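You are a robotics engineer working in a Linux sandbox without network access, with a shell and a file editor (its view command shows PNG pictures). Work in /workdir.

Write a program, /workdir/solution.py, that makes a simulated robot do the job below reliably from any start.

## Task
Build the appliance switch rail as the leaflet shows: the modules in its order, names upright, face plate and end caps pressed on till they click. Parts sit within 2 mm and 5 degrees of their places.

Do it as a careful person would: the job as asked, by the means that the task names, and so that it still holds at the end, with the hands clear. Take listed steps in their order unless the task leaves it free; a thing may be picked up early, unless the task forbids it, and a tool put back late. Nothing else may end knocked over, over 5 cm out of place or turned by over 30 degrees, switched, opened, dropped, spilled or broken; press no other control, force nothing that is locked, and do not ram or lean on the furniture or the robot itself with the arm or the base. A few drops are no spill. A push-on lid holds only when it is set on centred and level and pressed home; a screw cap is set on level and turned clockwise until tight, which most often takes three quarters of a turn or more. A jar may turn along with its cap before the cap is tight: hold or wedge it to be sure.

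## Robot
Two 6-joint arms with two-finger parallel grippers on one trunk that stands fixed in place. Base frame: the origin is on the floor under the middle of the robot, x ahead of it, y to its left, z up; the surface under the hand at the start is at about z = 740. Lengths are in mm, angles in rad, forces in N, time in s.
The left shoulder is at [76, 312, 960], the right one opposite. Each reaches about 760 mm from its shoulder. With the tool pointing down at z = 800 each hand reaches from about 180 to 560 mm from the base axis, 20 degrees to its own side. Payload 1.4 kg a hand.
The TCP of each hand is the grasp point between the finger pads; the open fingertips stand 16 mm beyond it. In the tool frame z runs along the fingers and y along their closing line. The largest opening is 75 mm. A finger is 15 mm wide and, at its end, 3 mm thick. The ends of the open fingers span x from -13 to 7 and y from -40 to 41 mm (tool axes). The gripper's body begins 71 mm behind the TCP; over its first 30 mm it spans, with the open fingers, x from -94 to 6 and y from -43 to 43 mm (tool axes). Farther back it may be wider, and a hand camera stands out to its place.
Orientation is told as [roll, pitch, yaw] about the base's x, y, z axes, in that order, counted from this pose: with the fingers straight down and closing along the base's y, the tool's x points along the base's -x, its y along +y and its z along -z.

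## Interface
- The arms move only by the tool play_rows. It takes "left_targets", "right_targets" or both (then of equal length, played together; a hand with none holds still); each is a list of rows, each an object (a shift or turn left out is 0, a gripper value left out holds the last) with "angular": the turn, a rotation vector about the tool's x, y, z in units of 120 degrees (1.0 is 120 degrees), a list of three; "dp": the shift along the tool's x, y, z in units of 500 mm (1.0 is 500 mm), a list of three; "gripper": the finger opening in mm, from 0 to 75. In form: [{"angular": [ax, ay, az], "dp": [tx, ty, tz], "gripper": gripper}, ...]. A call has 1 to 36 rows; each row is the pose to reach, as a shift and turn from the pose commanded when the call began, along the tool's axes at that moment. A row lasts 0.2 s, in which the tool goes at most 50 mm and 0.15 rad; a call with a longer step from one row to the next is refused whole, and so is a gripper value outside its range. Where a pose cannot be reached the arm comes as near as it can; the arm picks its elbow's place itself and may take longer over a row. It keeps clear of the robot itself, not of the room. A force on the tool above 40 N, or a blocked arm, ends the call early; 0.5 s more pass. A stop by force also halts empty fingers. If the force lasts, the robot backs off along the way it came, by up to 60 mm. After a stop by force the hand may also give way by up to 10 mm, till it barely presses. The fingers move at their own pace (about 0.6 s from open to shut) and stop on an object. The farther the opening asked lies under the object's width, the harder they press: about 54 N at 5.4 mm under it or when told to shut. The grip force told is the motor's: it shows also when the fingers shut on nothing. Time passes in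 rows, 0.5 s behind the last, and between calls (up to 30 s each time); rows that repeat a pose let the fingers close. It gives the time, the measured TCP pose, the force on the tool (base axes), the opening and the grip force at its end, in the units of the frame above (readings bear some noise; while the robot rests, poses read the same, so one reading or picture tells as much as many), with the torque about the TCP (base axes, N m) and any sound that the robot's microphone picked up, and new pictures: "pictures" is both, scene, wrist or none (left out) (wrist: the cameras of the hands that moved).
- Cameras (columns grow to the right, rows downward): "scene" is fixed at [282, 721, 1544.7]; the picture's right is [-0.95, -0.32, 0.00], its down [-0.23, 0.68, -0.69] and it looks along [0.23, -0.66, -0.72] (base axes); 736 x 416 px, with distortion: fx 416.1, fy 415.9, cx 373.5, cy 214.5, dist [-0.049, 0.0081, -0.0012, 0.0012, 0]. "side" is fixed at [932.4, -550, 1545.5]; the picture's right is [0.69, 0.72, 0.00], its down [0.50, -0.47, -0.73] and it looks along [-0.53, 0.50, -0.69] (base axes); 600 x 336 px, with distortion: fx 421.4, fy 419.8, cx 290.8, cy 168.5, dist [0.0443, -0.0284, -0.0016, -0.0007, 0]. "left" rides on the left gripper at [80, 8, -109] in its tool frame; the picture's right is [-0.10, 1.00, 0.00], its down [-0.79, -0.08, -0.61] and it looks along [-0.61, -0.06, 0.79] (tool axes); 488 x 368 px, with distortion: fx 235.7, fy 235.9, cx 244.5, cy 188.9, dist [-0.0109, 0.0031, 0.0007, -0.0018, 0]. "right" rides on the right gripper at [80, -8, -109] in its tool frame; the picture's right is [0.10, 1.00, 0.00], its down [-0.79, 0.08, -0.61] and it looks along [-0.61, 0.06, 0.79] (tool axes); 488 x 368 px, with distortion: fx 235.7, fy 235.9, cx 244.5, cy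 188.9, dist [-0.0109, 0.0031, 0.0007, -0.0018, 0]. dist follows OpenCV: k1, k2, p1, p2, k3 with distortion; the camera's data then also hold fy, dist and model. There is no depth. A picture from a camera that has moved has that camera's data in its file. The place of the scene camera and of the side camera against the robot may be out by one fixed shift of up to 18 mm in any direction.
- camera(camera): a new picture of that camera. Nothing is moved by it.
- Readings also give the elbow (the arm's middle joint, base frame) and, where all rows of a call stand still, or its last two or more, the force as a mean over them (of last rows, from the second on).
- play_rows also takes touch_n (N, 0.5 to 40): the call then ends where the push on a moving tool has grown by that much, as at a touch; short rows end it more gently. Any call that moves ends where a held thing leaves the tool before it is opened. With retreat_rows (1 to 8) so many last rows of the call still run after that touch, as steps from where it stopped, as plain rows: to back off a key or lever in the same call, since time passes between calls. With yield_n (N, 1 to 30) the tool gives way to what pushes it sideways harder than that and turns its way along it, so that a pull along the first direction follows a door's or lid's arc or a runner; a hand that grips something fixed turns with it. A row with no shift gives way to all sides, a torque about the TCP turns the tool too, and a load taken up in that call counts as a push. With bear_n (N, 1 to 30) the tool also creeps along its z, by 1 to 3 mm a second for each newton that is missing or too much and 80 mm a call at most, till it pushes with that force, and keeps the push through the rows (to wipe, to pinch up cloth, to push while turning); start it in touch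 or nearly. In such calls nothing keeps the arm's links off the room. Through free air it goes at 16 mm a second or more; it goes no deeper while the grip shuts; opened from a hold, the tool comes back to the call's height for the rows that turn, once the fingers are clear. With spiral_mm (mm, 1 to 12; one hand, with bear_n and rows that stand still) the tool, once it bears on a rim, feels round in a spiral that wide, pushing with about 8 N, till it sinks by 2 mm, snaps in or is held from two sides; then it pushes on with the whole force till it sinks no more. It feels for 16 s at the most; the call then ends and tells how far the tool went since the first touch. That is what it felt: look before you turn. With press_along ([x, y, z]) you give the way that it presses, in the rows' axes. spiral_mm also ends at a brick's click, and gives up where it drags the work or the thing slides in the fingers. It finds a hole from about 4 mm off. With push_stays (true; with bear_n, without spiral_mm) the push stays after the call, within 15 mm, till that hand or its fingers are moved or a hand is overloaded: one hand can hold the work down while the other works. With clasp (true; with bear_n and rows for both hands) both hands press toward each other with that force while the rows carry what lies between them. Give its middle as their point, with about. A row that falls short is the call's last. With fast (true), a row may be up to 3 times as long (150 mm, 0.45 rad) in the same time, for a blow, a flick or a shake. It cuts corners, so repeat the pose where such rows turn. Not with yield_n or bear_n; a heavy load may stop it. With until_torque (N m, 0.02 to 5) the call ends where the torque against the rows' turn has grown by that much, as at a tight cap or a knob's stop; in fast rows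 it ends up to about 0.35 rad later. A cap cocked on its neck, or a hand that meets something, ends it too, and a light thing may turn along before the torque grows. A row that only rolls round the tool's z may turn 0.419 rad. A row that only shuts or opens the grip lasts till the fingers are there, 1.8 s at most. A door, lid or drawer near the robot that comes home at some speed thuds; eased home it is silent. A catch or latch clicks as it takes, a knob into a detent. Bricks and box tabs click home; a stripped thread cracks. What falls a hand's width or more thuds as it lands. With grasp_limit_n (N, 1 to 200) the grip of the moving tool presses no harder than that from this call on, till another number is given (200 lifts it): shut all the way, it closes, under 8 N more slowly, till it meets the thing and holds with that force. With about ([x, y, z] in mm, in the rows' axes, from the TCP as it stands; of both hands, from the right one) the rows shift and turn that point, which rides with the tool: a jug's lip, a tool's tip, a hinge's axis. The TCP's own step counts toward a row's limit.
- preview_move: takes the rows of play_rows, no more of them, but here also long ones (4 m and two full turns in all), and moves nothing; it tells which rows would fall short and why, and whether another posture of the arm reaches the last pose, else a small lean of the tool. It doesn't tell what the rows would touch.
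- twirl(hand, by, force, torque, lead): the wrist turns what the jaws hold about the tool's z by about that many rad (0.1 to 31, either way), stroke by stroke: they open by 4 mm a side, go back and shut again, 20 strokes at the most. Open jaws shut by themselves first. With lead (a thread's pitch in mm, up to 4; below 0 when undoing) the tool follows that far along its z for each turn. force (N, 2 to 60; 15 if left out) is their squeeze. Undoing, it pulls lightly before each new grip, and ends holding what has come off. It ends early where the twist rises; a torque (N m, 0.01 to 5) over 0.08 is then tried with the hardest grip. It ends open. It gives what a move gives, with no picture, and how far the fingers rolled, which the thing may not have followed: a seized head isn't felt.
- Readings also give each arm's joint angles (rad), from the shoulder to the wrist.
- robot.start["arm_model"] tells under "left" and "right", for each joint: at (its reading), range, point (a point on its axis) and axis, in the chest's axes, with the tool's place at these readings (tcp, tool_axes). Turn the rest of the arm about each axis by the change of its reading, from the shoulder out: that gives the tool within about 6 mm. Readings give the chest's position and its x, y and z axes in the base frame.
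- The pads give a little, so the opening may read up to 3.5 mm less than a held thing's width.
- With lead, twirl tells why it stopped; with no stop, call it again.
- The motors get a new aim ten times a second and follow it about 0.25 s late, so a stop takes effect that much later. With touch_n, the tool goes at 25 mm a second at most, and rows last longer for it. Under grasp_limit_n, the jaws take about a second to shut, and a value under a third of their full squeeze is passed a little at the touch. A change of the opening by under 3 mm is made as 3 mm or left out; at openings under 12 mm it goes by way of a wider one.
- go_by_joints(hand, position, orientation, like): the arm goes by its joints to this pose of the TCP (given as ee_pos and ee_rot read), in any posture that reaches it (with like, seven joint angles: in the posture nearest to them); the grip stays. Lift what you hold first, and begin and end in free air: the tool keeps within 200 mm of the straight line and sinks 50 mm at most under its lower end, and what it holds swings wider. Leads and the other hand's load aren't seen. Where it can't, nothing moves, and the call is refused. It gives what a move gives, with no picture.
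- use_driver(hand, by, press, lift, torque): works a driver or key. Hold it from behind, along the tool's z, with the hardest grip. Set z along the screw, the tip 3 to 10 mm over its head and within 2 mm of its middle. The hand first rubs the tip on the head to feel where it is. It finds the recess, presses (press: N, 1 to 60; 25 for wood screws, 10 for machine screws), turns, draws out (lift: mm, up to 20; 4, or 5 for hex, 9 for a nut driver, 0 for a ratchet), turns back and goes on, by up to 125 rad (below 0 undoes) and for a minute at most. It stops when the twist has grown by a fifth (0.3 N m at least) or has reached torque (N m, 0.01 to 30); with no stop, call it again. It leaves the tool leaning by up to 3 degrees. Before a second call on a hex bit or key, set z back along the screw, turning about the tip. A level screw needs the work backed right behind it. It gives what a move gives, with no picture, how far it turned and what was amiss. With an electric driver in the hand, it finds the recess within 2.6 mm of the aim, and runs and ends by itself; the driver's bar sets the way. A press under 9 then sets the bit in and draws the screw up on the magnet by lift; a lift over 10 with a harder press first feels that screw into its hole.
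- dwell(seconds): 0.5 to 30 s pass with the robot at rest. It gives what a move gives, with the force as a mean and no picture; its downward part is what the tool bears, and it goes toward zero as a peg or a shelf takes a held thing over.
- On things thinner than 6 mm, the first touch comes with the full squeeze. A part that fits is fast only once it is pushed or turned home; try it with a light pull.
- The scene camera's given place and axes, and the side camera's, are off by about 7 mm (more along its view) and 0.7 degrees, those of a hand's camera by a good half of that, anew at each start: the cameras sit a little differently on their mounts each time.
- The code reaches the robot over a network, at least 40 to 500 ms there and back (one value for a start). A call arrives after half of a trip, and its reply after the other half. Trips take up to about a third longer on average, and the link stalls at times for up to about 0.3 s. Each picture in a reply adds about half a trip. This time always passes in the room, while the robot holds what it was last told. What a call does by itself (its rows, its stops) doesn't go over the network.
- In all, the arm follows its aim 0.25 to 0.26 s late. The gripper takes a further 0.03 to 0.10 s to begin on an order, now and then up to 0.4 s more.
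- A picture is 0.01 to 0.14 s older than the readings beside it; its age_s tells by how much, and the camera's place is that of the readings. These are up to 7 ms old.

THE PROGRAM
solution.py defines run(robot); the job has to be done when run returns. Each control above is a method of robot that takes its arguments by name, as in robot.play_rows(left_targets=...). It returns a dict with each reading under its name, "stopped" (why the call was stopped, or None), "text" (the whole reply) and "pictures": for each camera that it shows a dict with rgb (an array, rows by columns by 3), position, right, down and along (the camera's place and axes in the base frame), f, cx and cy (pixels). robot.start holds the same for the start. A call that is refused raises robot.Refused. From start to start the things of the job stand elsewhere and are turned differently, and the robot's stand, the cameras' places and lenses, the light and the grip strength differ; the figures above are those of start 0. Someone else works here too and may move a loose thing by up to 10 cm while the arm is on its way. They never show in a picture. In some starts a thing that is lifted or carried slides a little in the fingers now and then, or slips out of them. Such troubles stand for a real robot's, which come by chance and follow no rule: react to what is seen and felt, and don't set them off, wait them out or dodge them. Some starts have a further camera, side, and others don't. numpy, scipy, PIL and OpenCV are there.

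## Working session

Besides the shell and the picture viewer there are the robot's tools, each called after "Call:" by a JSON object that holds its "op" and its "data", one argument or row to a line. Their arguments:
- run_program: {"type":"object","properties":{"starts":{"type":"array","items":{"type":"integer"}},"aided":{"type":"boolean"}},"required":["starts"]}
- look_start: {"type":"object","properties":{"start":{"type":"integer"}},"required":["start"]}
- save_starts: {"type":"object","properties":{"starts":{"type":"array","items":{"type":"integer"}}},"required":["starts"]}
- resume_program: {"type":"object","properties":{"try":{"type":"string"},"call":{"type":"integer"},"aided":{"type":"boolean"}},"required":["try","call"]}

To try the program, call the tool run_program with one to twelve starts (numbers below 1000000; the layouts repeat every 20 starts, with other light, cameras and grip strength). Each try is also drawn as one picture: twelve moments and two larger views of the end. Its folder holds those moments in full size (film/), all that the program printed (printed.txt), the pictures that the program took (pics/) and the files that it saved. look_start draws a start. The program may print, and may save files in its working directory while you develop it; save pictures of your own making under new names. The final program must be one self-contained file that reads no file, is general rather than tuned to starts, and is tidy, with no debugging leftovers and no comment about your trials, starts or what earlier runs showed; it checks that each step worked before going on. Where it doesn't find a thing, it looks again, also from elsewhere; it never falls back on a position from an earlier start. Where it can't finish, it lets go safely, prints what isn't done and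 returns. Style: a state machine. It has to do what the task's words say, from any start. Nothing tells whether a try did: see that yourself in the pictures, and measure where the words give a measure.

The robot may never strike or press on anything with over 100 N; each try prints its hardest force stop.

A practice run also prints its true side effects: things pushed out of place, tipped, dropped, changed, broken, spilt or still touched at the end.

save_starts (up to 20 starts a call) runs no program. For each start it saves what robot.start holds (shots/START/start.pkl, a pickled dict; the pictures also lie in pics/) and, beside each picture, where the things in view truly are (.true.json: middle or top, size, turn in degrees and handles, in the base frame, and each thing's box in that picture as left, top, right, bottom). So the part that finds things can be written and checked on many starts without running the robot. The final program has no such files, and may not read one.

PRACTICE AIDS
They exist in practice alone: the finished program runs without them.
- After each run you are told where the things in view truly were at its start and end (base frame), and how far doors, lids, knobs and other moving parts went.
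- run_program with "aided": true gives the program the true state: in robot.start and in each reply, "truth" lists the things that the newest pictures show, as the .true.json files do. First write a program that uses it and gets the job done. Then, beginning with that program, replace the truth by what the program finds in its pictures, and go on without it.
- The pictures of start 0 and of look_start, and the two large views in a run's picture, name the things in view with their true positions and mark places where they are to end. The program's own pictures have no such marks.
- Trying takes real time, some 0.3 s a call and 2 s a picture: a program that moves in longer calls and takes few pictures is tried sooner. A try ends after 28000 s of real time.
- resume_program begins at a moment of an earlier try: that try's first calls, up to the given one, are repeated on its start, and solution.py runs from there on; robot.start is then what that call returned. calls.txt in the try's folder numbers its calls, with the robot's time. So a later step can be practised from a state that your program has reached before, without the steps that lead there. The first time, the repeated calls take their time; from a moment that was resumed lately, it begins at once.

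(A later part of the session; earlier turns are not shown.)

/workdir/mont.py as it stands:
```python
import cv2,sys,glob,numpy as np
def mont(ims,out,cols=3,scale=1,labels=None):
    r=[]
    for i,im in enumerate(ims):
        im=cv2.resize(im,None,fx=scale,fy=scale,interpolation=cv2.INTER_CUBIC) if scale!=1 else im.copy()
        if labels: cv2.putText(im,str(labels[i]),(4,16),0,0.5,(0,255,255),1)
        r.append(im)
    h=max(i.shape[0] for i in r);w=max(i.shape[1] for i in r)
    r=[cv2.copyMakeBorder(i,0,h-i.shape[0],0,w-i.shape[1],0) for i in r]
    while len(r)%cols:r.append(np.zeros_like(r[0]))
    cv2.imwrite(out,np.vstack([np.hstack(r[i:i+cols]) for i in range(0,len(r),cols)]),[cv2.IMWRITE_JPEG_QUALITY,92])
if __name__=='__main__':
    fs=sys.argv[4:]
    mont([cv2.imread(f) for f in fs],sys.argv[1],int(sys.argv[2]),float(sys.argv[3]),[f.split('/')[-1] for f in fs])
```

Call:
{"op": "run_program", "data": {
  "starts": [1],
  "aided": true
}}

```text
start 1: the program ran to its end; ended at 86 s after 51 calls; force stops 0; side effects: none; picture: runs/003_start1/film.png
truly, at the start (base frame, mm): module grid middle [571.0, 45.0, 768.0], turned -90.0 degrees; red hob module middle [493.0, -225.0, 774.0], turned -90.0 degrees; white fuse module middle [493.0, 250.0, 774.0], turned -90.0 degrees; blue fridge module middle [568.0, 415.0, 774.0], turned -90.0 degrees; white fuse module middle [493.0, 380.0, 774.0], turned -90.0 degrees; yellow hood module middle [493.0, 315.0, 774.0], turned -90.0 degrees; white fuse module middle [568.0, -325.0, 774.0], turned -90.0 degrees; green washer module middle [493.0, -160.0, 774.0], turned -90.0 degrees; white fuse module middle [493.0, -290.0, 774.0], turned -90.0 degrees; face plate middle [656.0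, 45.0, 767.0], turned -90.0 degrees; end cap middle [493.0, 445.0, 766.0], turned -90.0 degrees; end cap middle [493.0, -355.0, 766.0], turned -90.0 degrees; aluminium trough middle [484.0, 56.0, 769.0], turned -90.0 degrees; switch kit board middle [568.0, 45.0, 751.0], turned -90.0 degrees
truly, at the end (base frame, mm): module grid middle [571.0, 45.0, 768.0], turned -90.0 degrees; red hob module middle [493.0, -225.0, 774.0], turned -90.0 degrees; white fuse module middle [493.0, 250.0, 774.0], turned -90.0 degrees; blue fridge module middle [568.0, 415.0, 774.0], turned -90.0 degrees; white fuse module middle [493.0, 380.0, 774.0], turned -90.0 degrees; yellow hood module middle [493.0, 315.0, 774.0], turned -90.0 degrees; white fuse module middle [568.0, -325.0, 774.0], turned -90.0 degrees; green washer module middle [493.0, -160.0, 774.0], turned -90.0 degrees; white fuse module middle [493.0, -290.0, 774.0], turned -90.0 degrees; face plate middle [656.0, 45.0, 767.0], turned -90.0 degrees; end cap middle [493.0, 445.0, 766.0], turned -90.0 degrees; end cap middle [493.0, -355.0, 766.0], turned -90.0 degrees; aluminium trough middle [484.0, 56.0, 769.0], turned -90.0 degrees; switch kit board middle [568.0, 45.0, 751.0], turned -90.0 degrees; switch rail leaflet middle [813.0, -9.0, 873.0], turned -89.0 degrees; laser bracket middle [873.0, -310.0, 1041.0], slid to -0.0 (shut 0.0, open 160.0)
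truly, parts that move: cabinet screwdriver battery release button slides from 0 (shut) to 4 (open) mm: -0 at the start, -0 to -0 on the way, -0 at the end; pilot drill battery release button slides from 0 (shut) to 4 (open) mm: -0 at the start, -0 to -0 on the way, -0 at the end; laser bracket slides from 0 (shut) to 160 (open) mm: -0 at the start, -0 to -0 on the way, -0 at the end
-3.3  0.   0.7] [-0.3  0.5 -0.2] F [-1.3, 0.6, -1.0] 74.9 None
left t 7.8 cmd [620 130 960] err [-5.1 -1.5  2.5] [-0.7  0.1 -0.1] F [-2.5, 1.7, -0.7] 74.9 None
left t 11.0 cmd [720 220 960] err [-1.5  1.9  4.2] [-0.3  0.   0.2] F [-3.3, 1.3, -0.2] 74.9 None
left t 13.9 cmd [700 110 960] err [-1.   3.3  4.2] [-0.3 -0.3  0.7] F [-3.8, 1.3, -0.7] 74.9 None
left t 16.9 cmd [680  20 930] err [-0.2  1.9  3.8] [-0.5 -0.2  0.5] F [-2.1, 0.6, 0.7] 74.9 None
left t 20.4 cmd [720 220 880] err [-1.8 -1.   6.6] [ 0.3 -0.1 -0.6] F [-1.9, 1.3, 0.7] 74.9 None
left t 23.6 cmd [700  90 880] err [-0.7 -1.3  8.2] [-0.1 -0.7 -0.3] F [-2.8, 0.6, -0.6] 74.9 None
left t 26.5 cmd [680   0 860] err [0.  2.2 6.9] [-0.3 -0.5  0.7] F [-3.5, 2.0, 0.3] 74.9 None
left t 29.6 cmd [670 140 830] err [ 3.3 -2.  12.6] [-0.3 -1.3 -0.3] F [-3.2, 1.3, 0.8] 74.9 None
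left t 32.4 cmd [600 120 830] err [ 2.   0.7 -4.9] [ 0.2  0.4 -0.1] F [2.5, -0.9, -0.6] 74.9 None
left t 35.1 cmd [590  60 830] err [-2.2  1.7 -7.7] [ 0.2  0.9 -0.1] F [4.2, -2.0, -0.1] 74.9 None
left t 37.9 cmd [520  60 830] err [ 0.8  3.2 -6.6] [ 0.8  0.2 -0.2] F [2.0, -1.9, 0.0] 74.9 None
left t 40.8 cmd [520 160 830] err [-2.6  1.3 -7.5] [0.6 0.6 0.5] F [-0.5, -1.1, -0.5] 74.9 None
left t 44.0 cmd [510 280 825] err [0.8 1.4 2.3] [ 0.4 -0.7  0.5] F [-2.2, -0.4, 0.3] 74.9 None
left t 47.2 cmd [520 410 825] err [0.7 1.1 2.2] [ 0.6 -0.6  0.4] F [-3.6, -0.8, -0.6] 74.9 None
left t 52.2 cmd [490 400 840] err [-2.4 -0.5 -5.9] [-0.7  0.8  0.7] F [2.3, 1.4, -1.1] 74.9 None
left t 55.1 cmd [490 290 830] err [-3.  -0.2 -1.3] [-0.8  0.5 -0.1] F [-0.3, -0.2, -0.2] 74.9 None
left t 58.2 cmd [490 150 830] err [-0.7 -0.6  2.3] [-0.7 -0.4 -0.2] F [-3.0, 1.2, -0.1] 74.9 None
left t 61.1 cmd [540 120 830] err [ 1.6 -0.5  5.5] [ 0.4 -0.7  0.3] F [-3.7, 0.5, 0.5] 74.9 None
left t 66.1 cmd [400 300 960] err [ 0.1 -1.2 -4.2] [-0.3  0.6 -0.6] F [1.8, 0.0, 0.6] 74.9 None
right t 70.7 cmd [680 -40 950] err [-4.4 -3.2  3.2] [ 0.4  0.6 -0.2] F [-2.3, -1.3, 0.5] 74.9 None
right t 73.6 cmd [690 -30 860] err [ 0.4 -2.   9.9] [ 0.8 -0.3  0. ] F [-0.4, -0.1, 0.3] 74.9 None
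right t 76.4 cmd [660 -60 830] err [-0.7  1.1  6.2] [ 0.1 -0.4  0.6] F [-2.9, -0.6, -1.0] 74.9 None
right t 79.1 cmd [580 -60 830] err [ 2.2 -3.7 -5.4] [-0.3 -0.1  0.2] F [3.0, 1.3, -0.4] 74.9 None
right t 81.8 cmd [520 -60 830] err [-0.5 -4.6 -4.3] [-0.8  0.6 -0. ] F [0.2, -0.3, 0.0] 74.9 None
right t 85.1 cmd [ 510 -190  825] err [-0.9  0.6 -4.8] [-0.4  0.3 -0.5] F [1.7, 0.5, 0.2] 74.9 None
```

```bash
cd /workdir; cat > rot.py <<'E'
import cv2,sys,glob
from mont import mont
run,out,cols,scale=sys.argv[1:5]
fs=sorted(f for f in glob.glob(f'runs/{run}*/pics/*.png') if '000_' not in f)
idx=[int(a) for a in sys.argv[5:]]
mont([cv2.rotate(cv2.imread(fs[i]),cv2.ROTATE_180) for i in idx],out,int(cols),float(scale),[f'{i} '+fs[i].split('/')[-1] for i in idx])
E
python3 rot.py 003 v/m.jpg 2 1.7 0 1 2 3 4 5;python3 rot.py 003 v/m2.jpg 2 1.7 6 7 8 9 10 11
```

```text
(no output)
```

View /workdir/v/m.jpg

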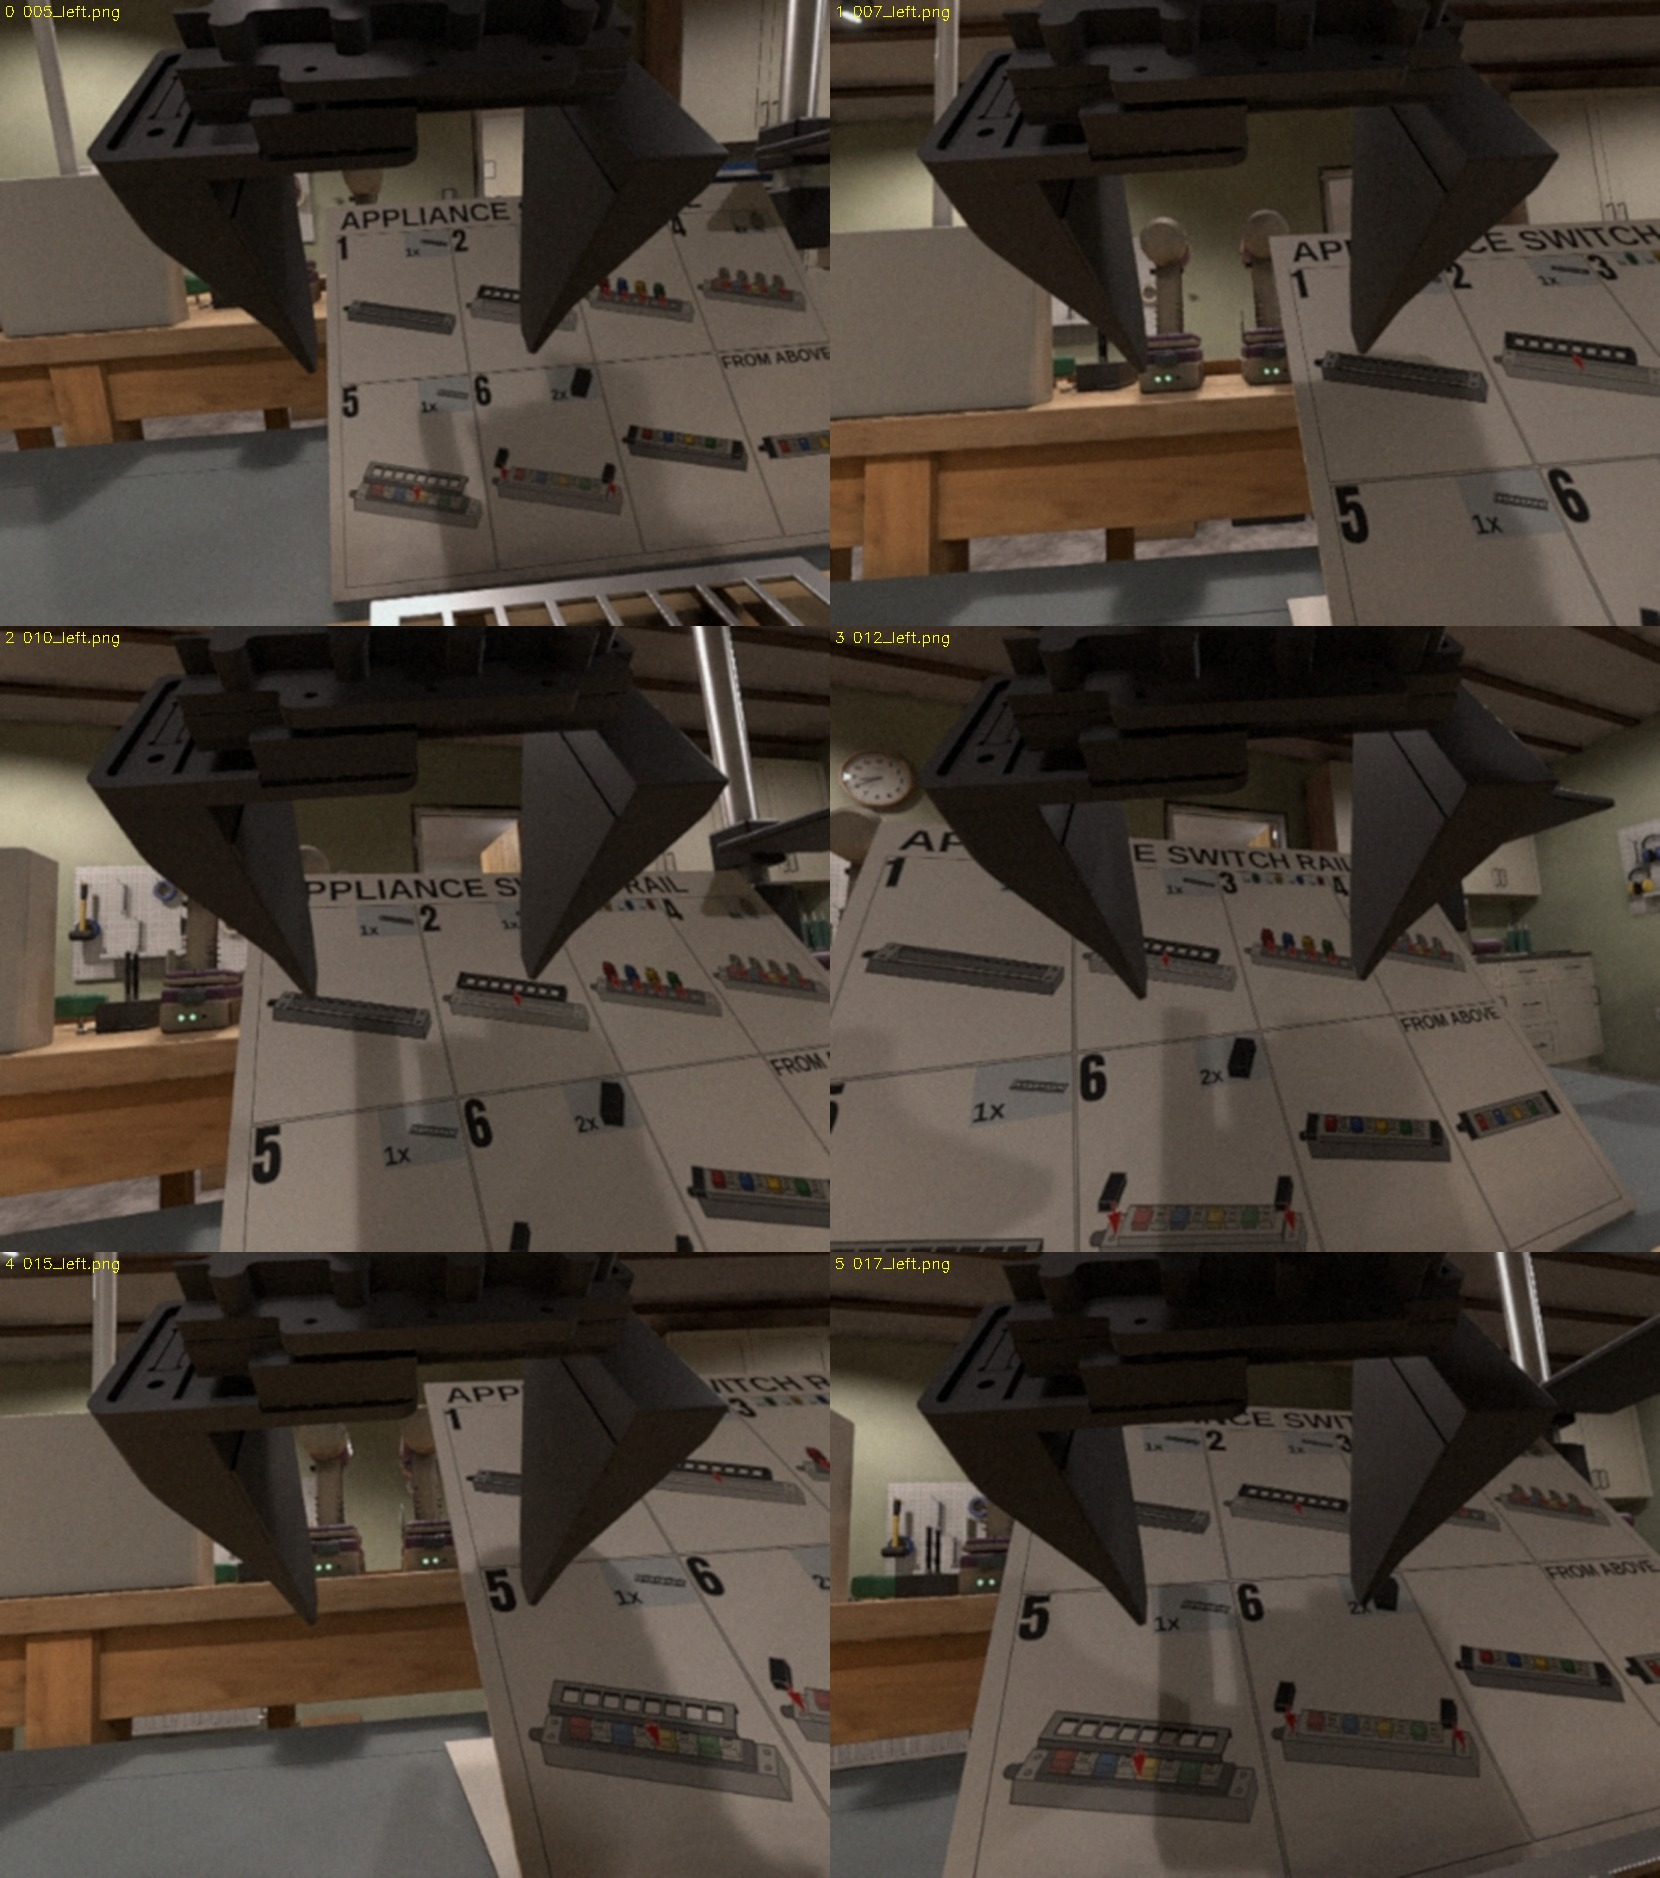

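View /workdir/v/m2.jpg

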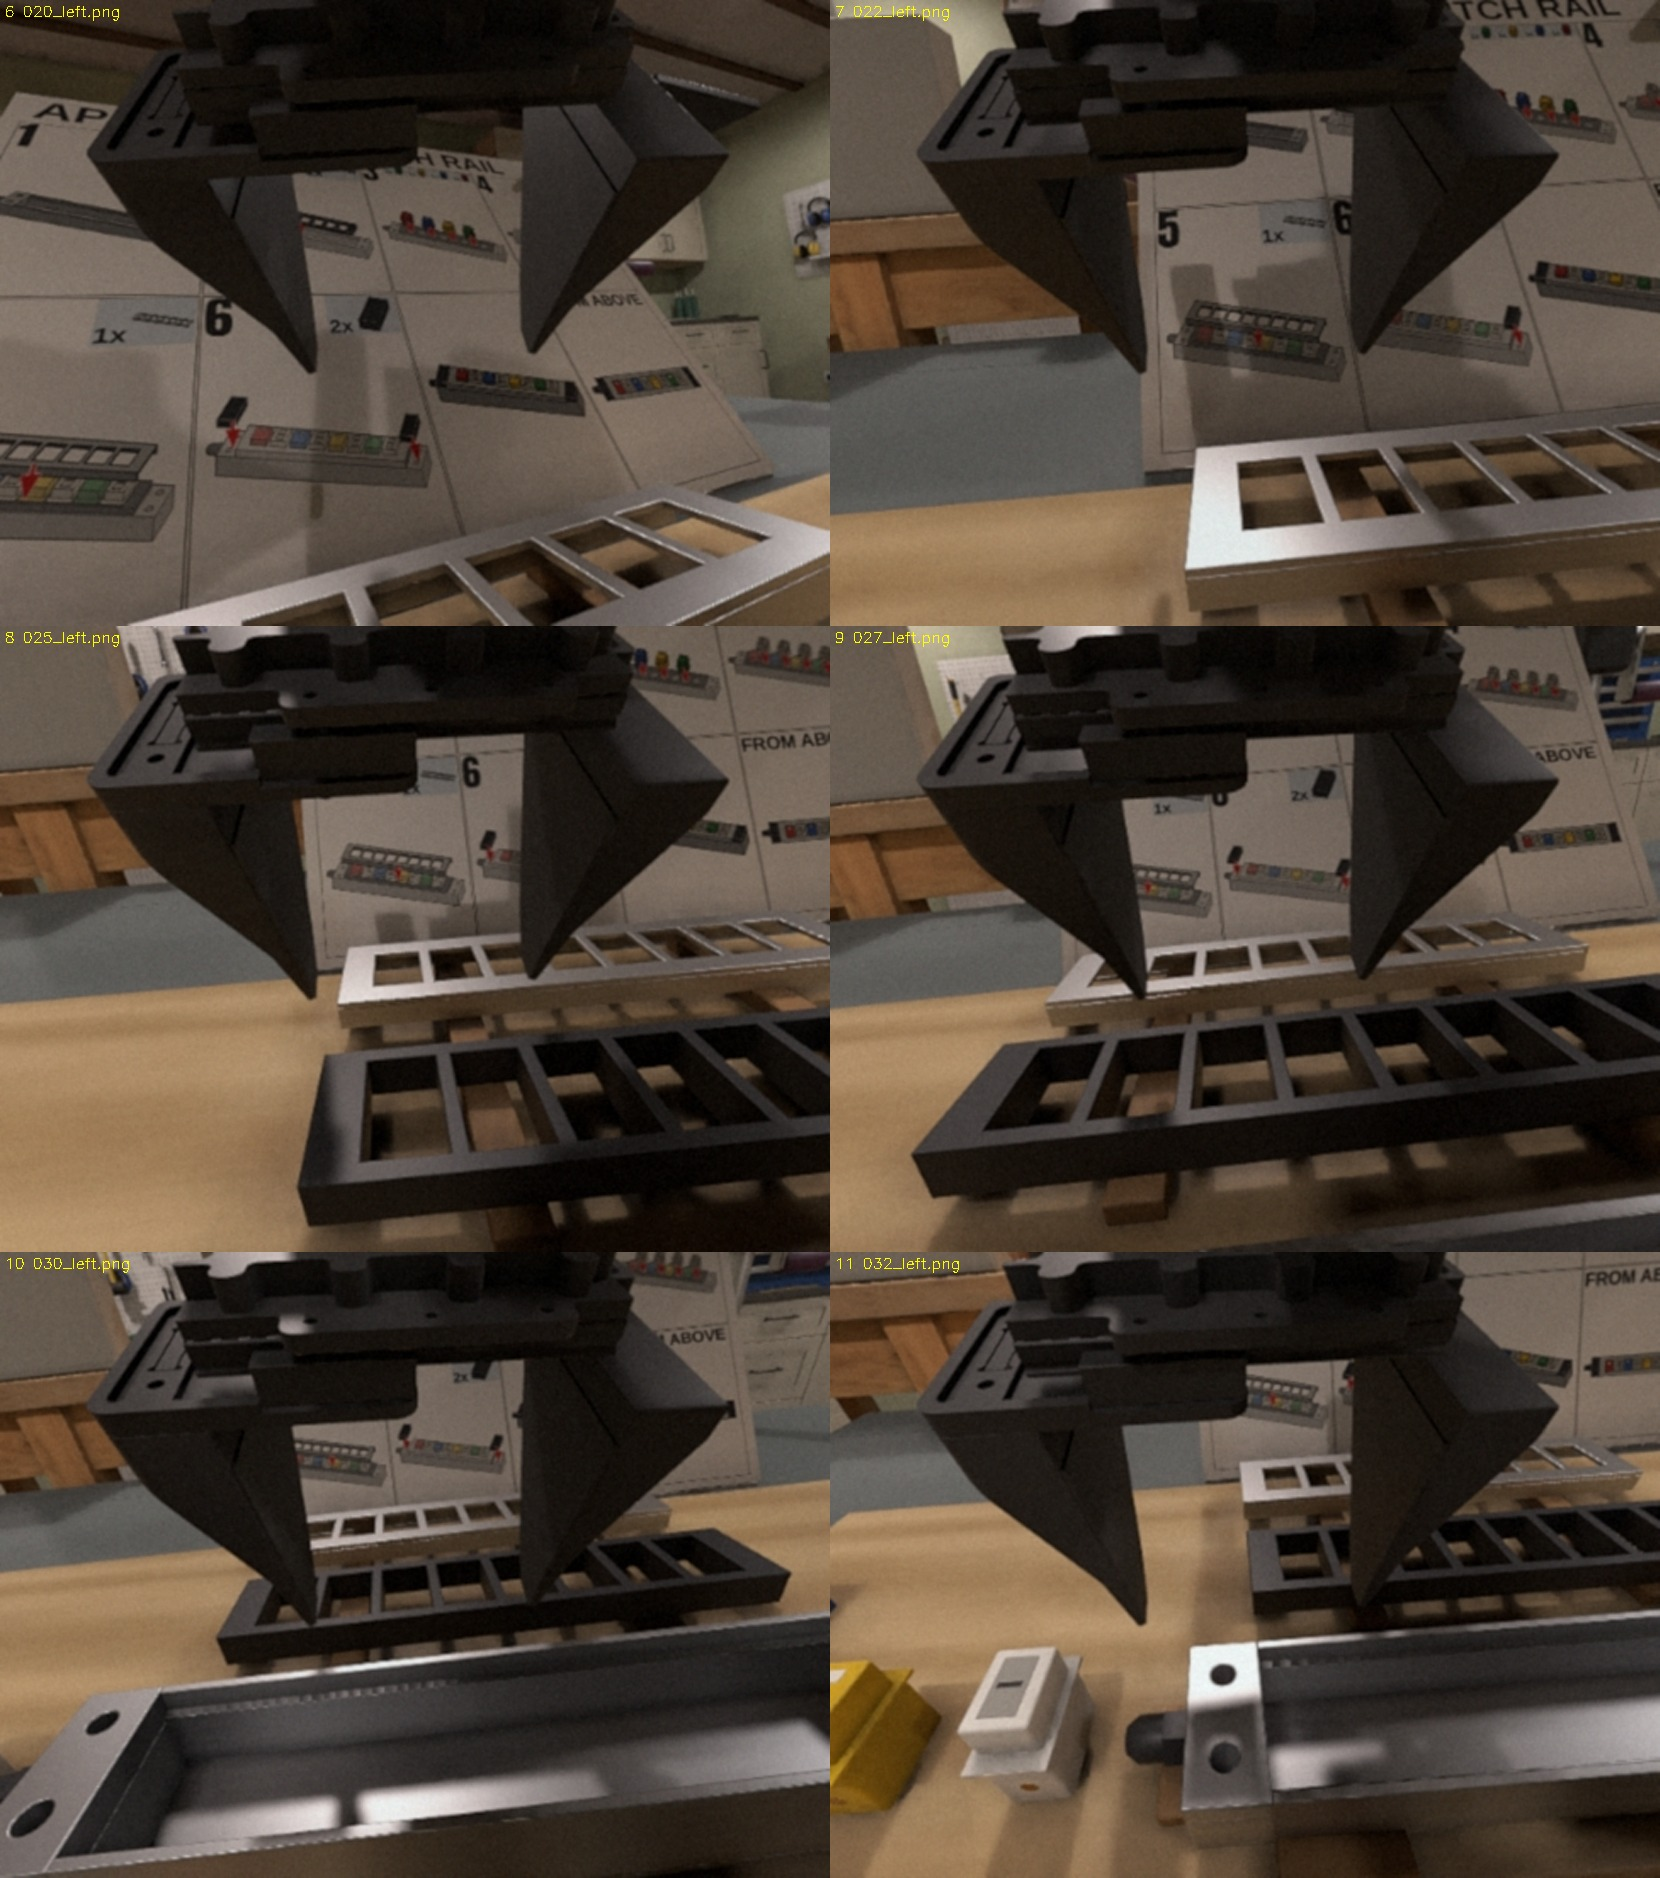

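```bash
cd /workdir; python3 rot.py 003 v/m.jpg 2 1.7 12 13 14 15 16 17;python3 rot.py 003 v/m2.jpg 2 1.7 18 19 20 21 22 23
```

```text
(no output)
```

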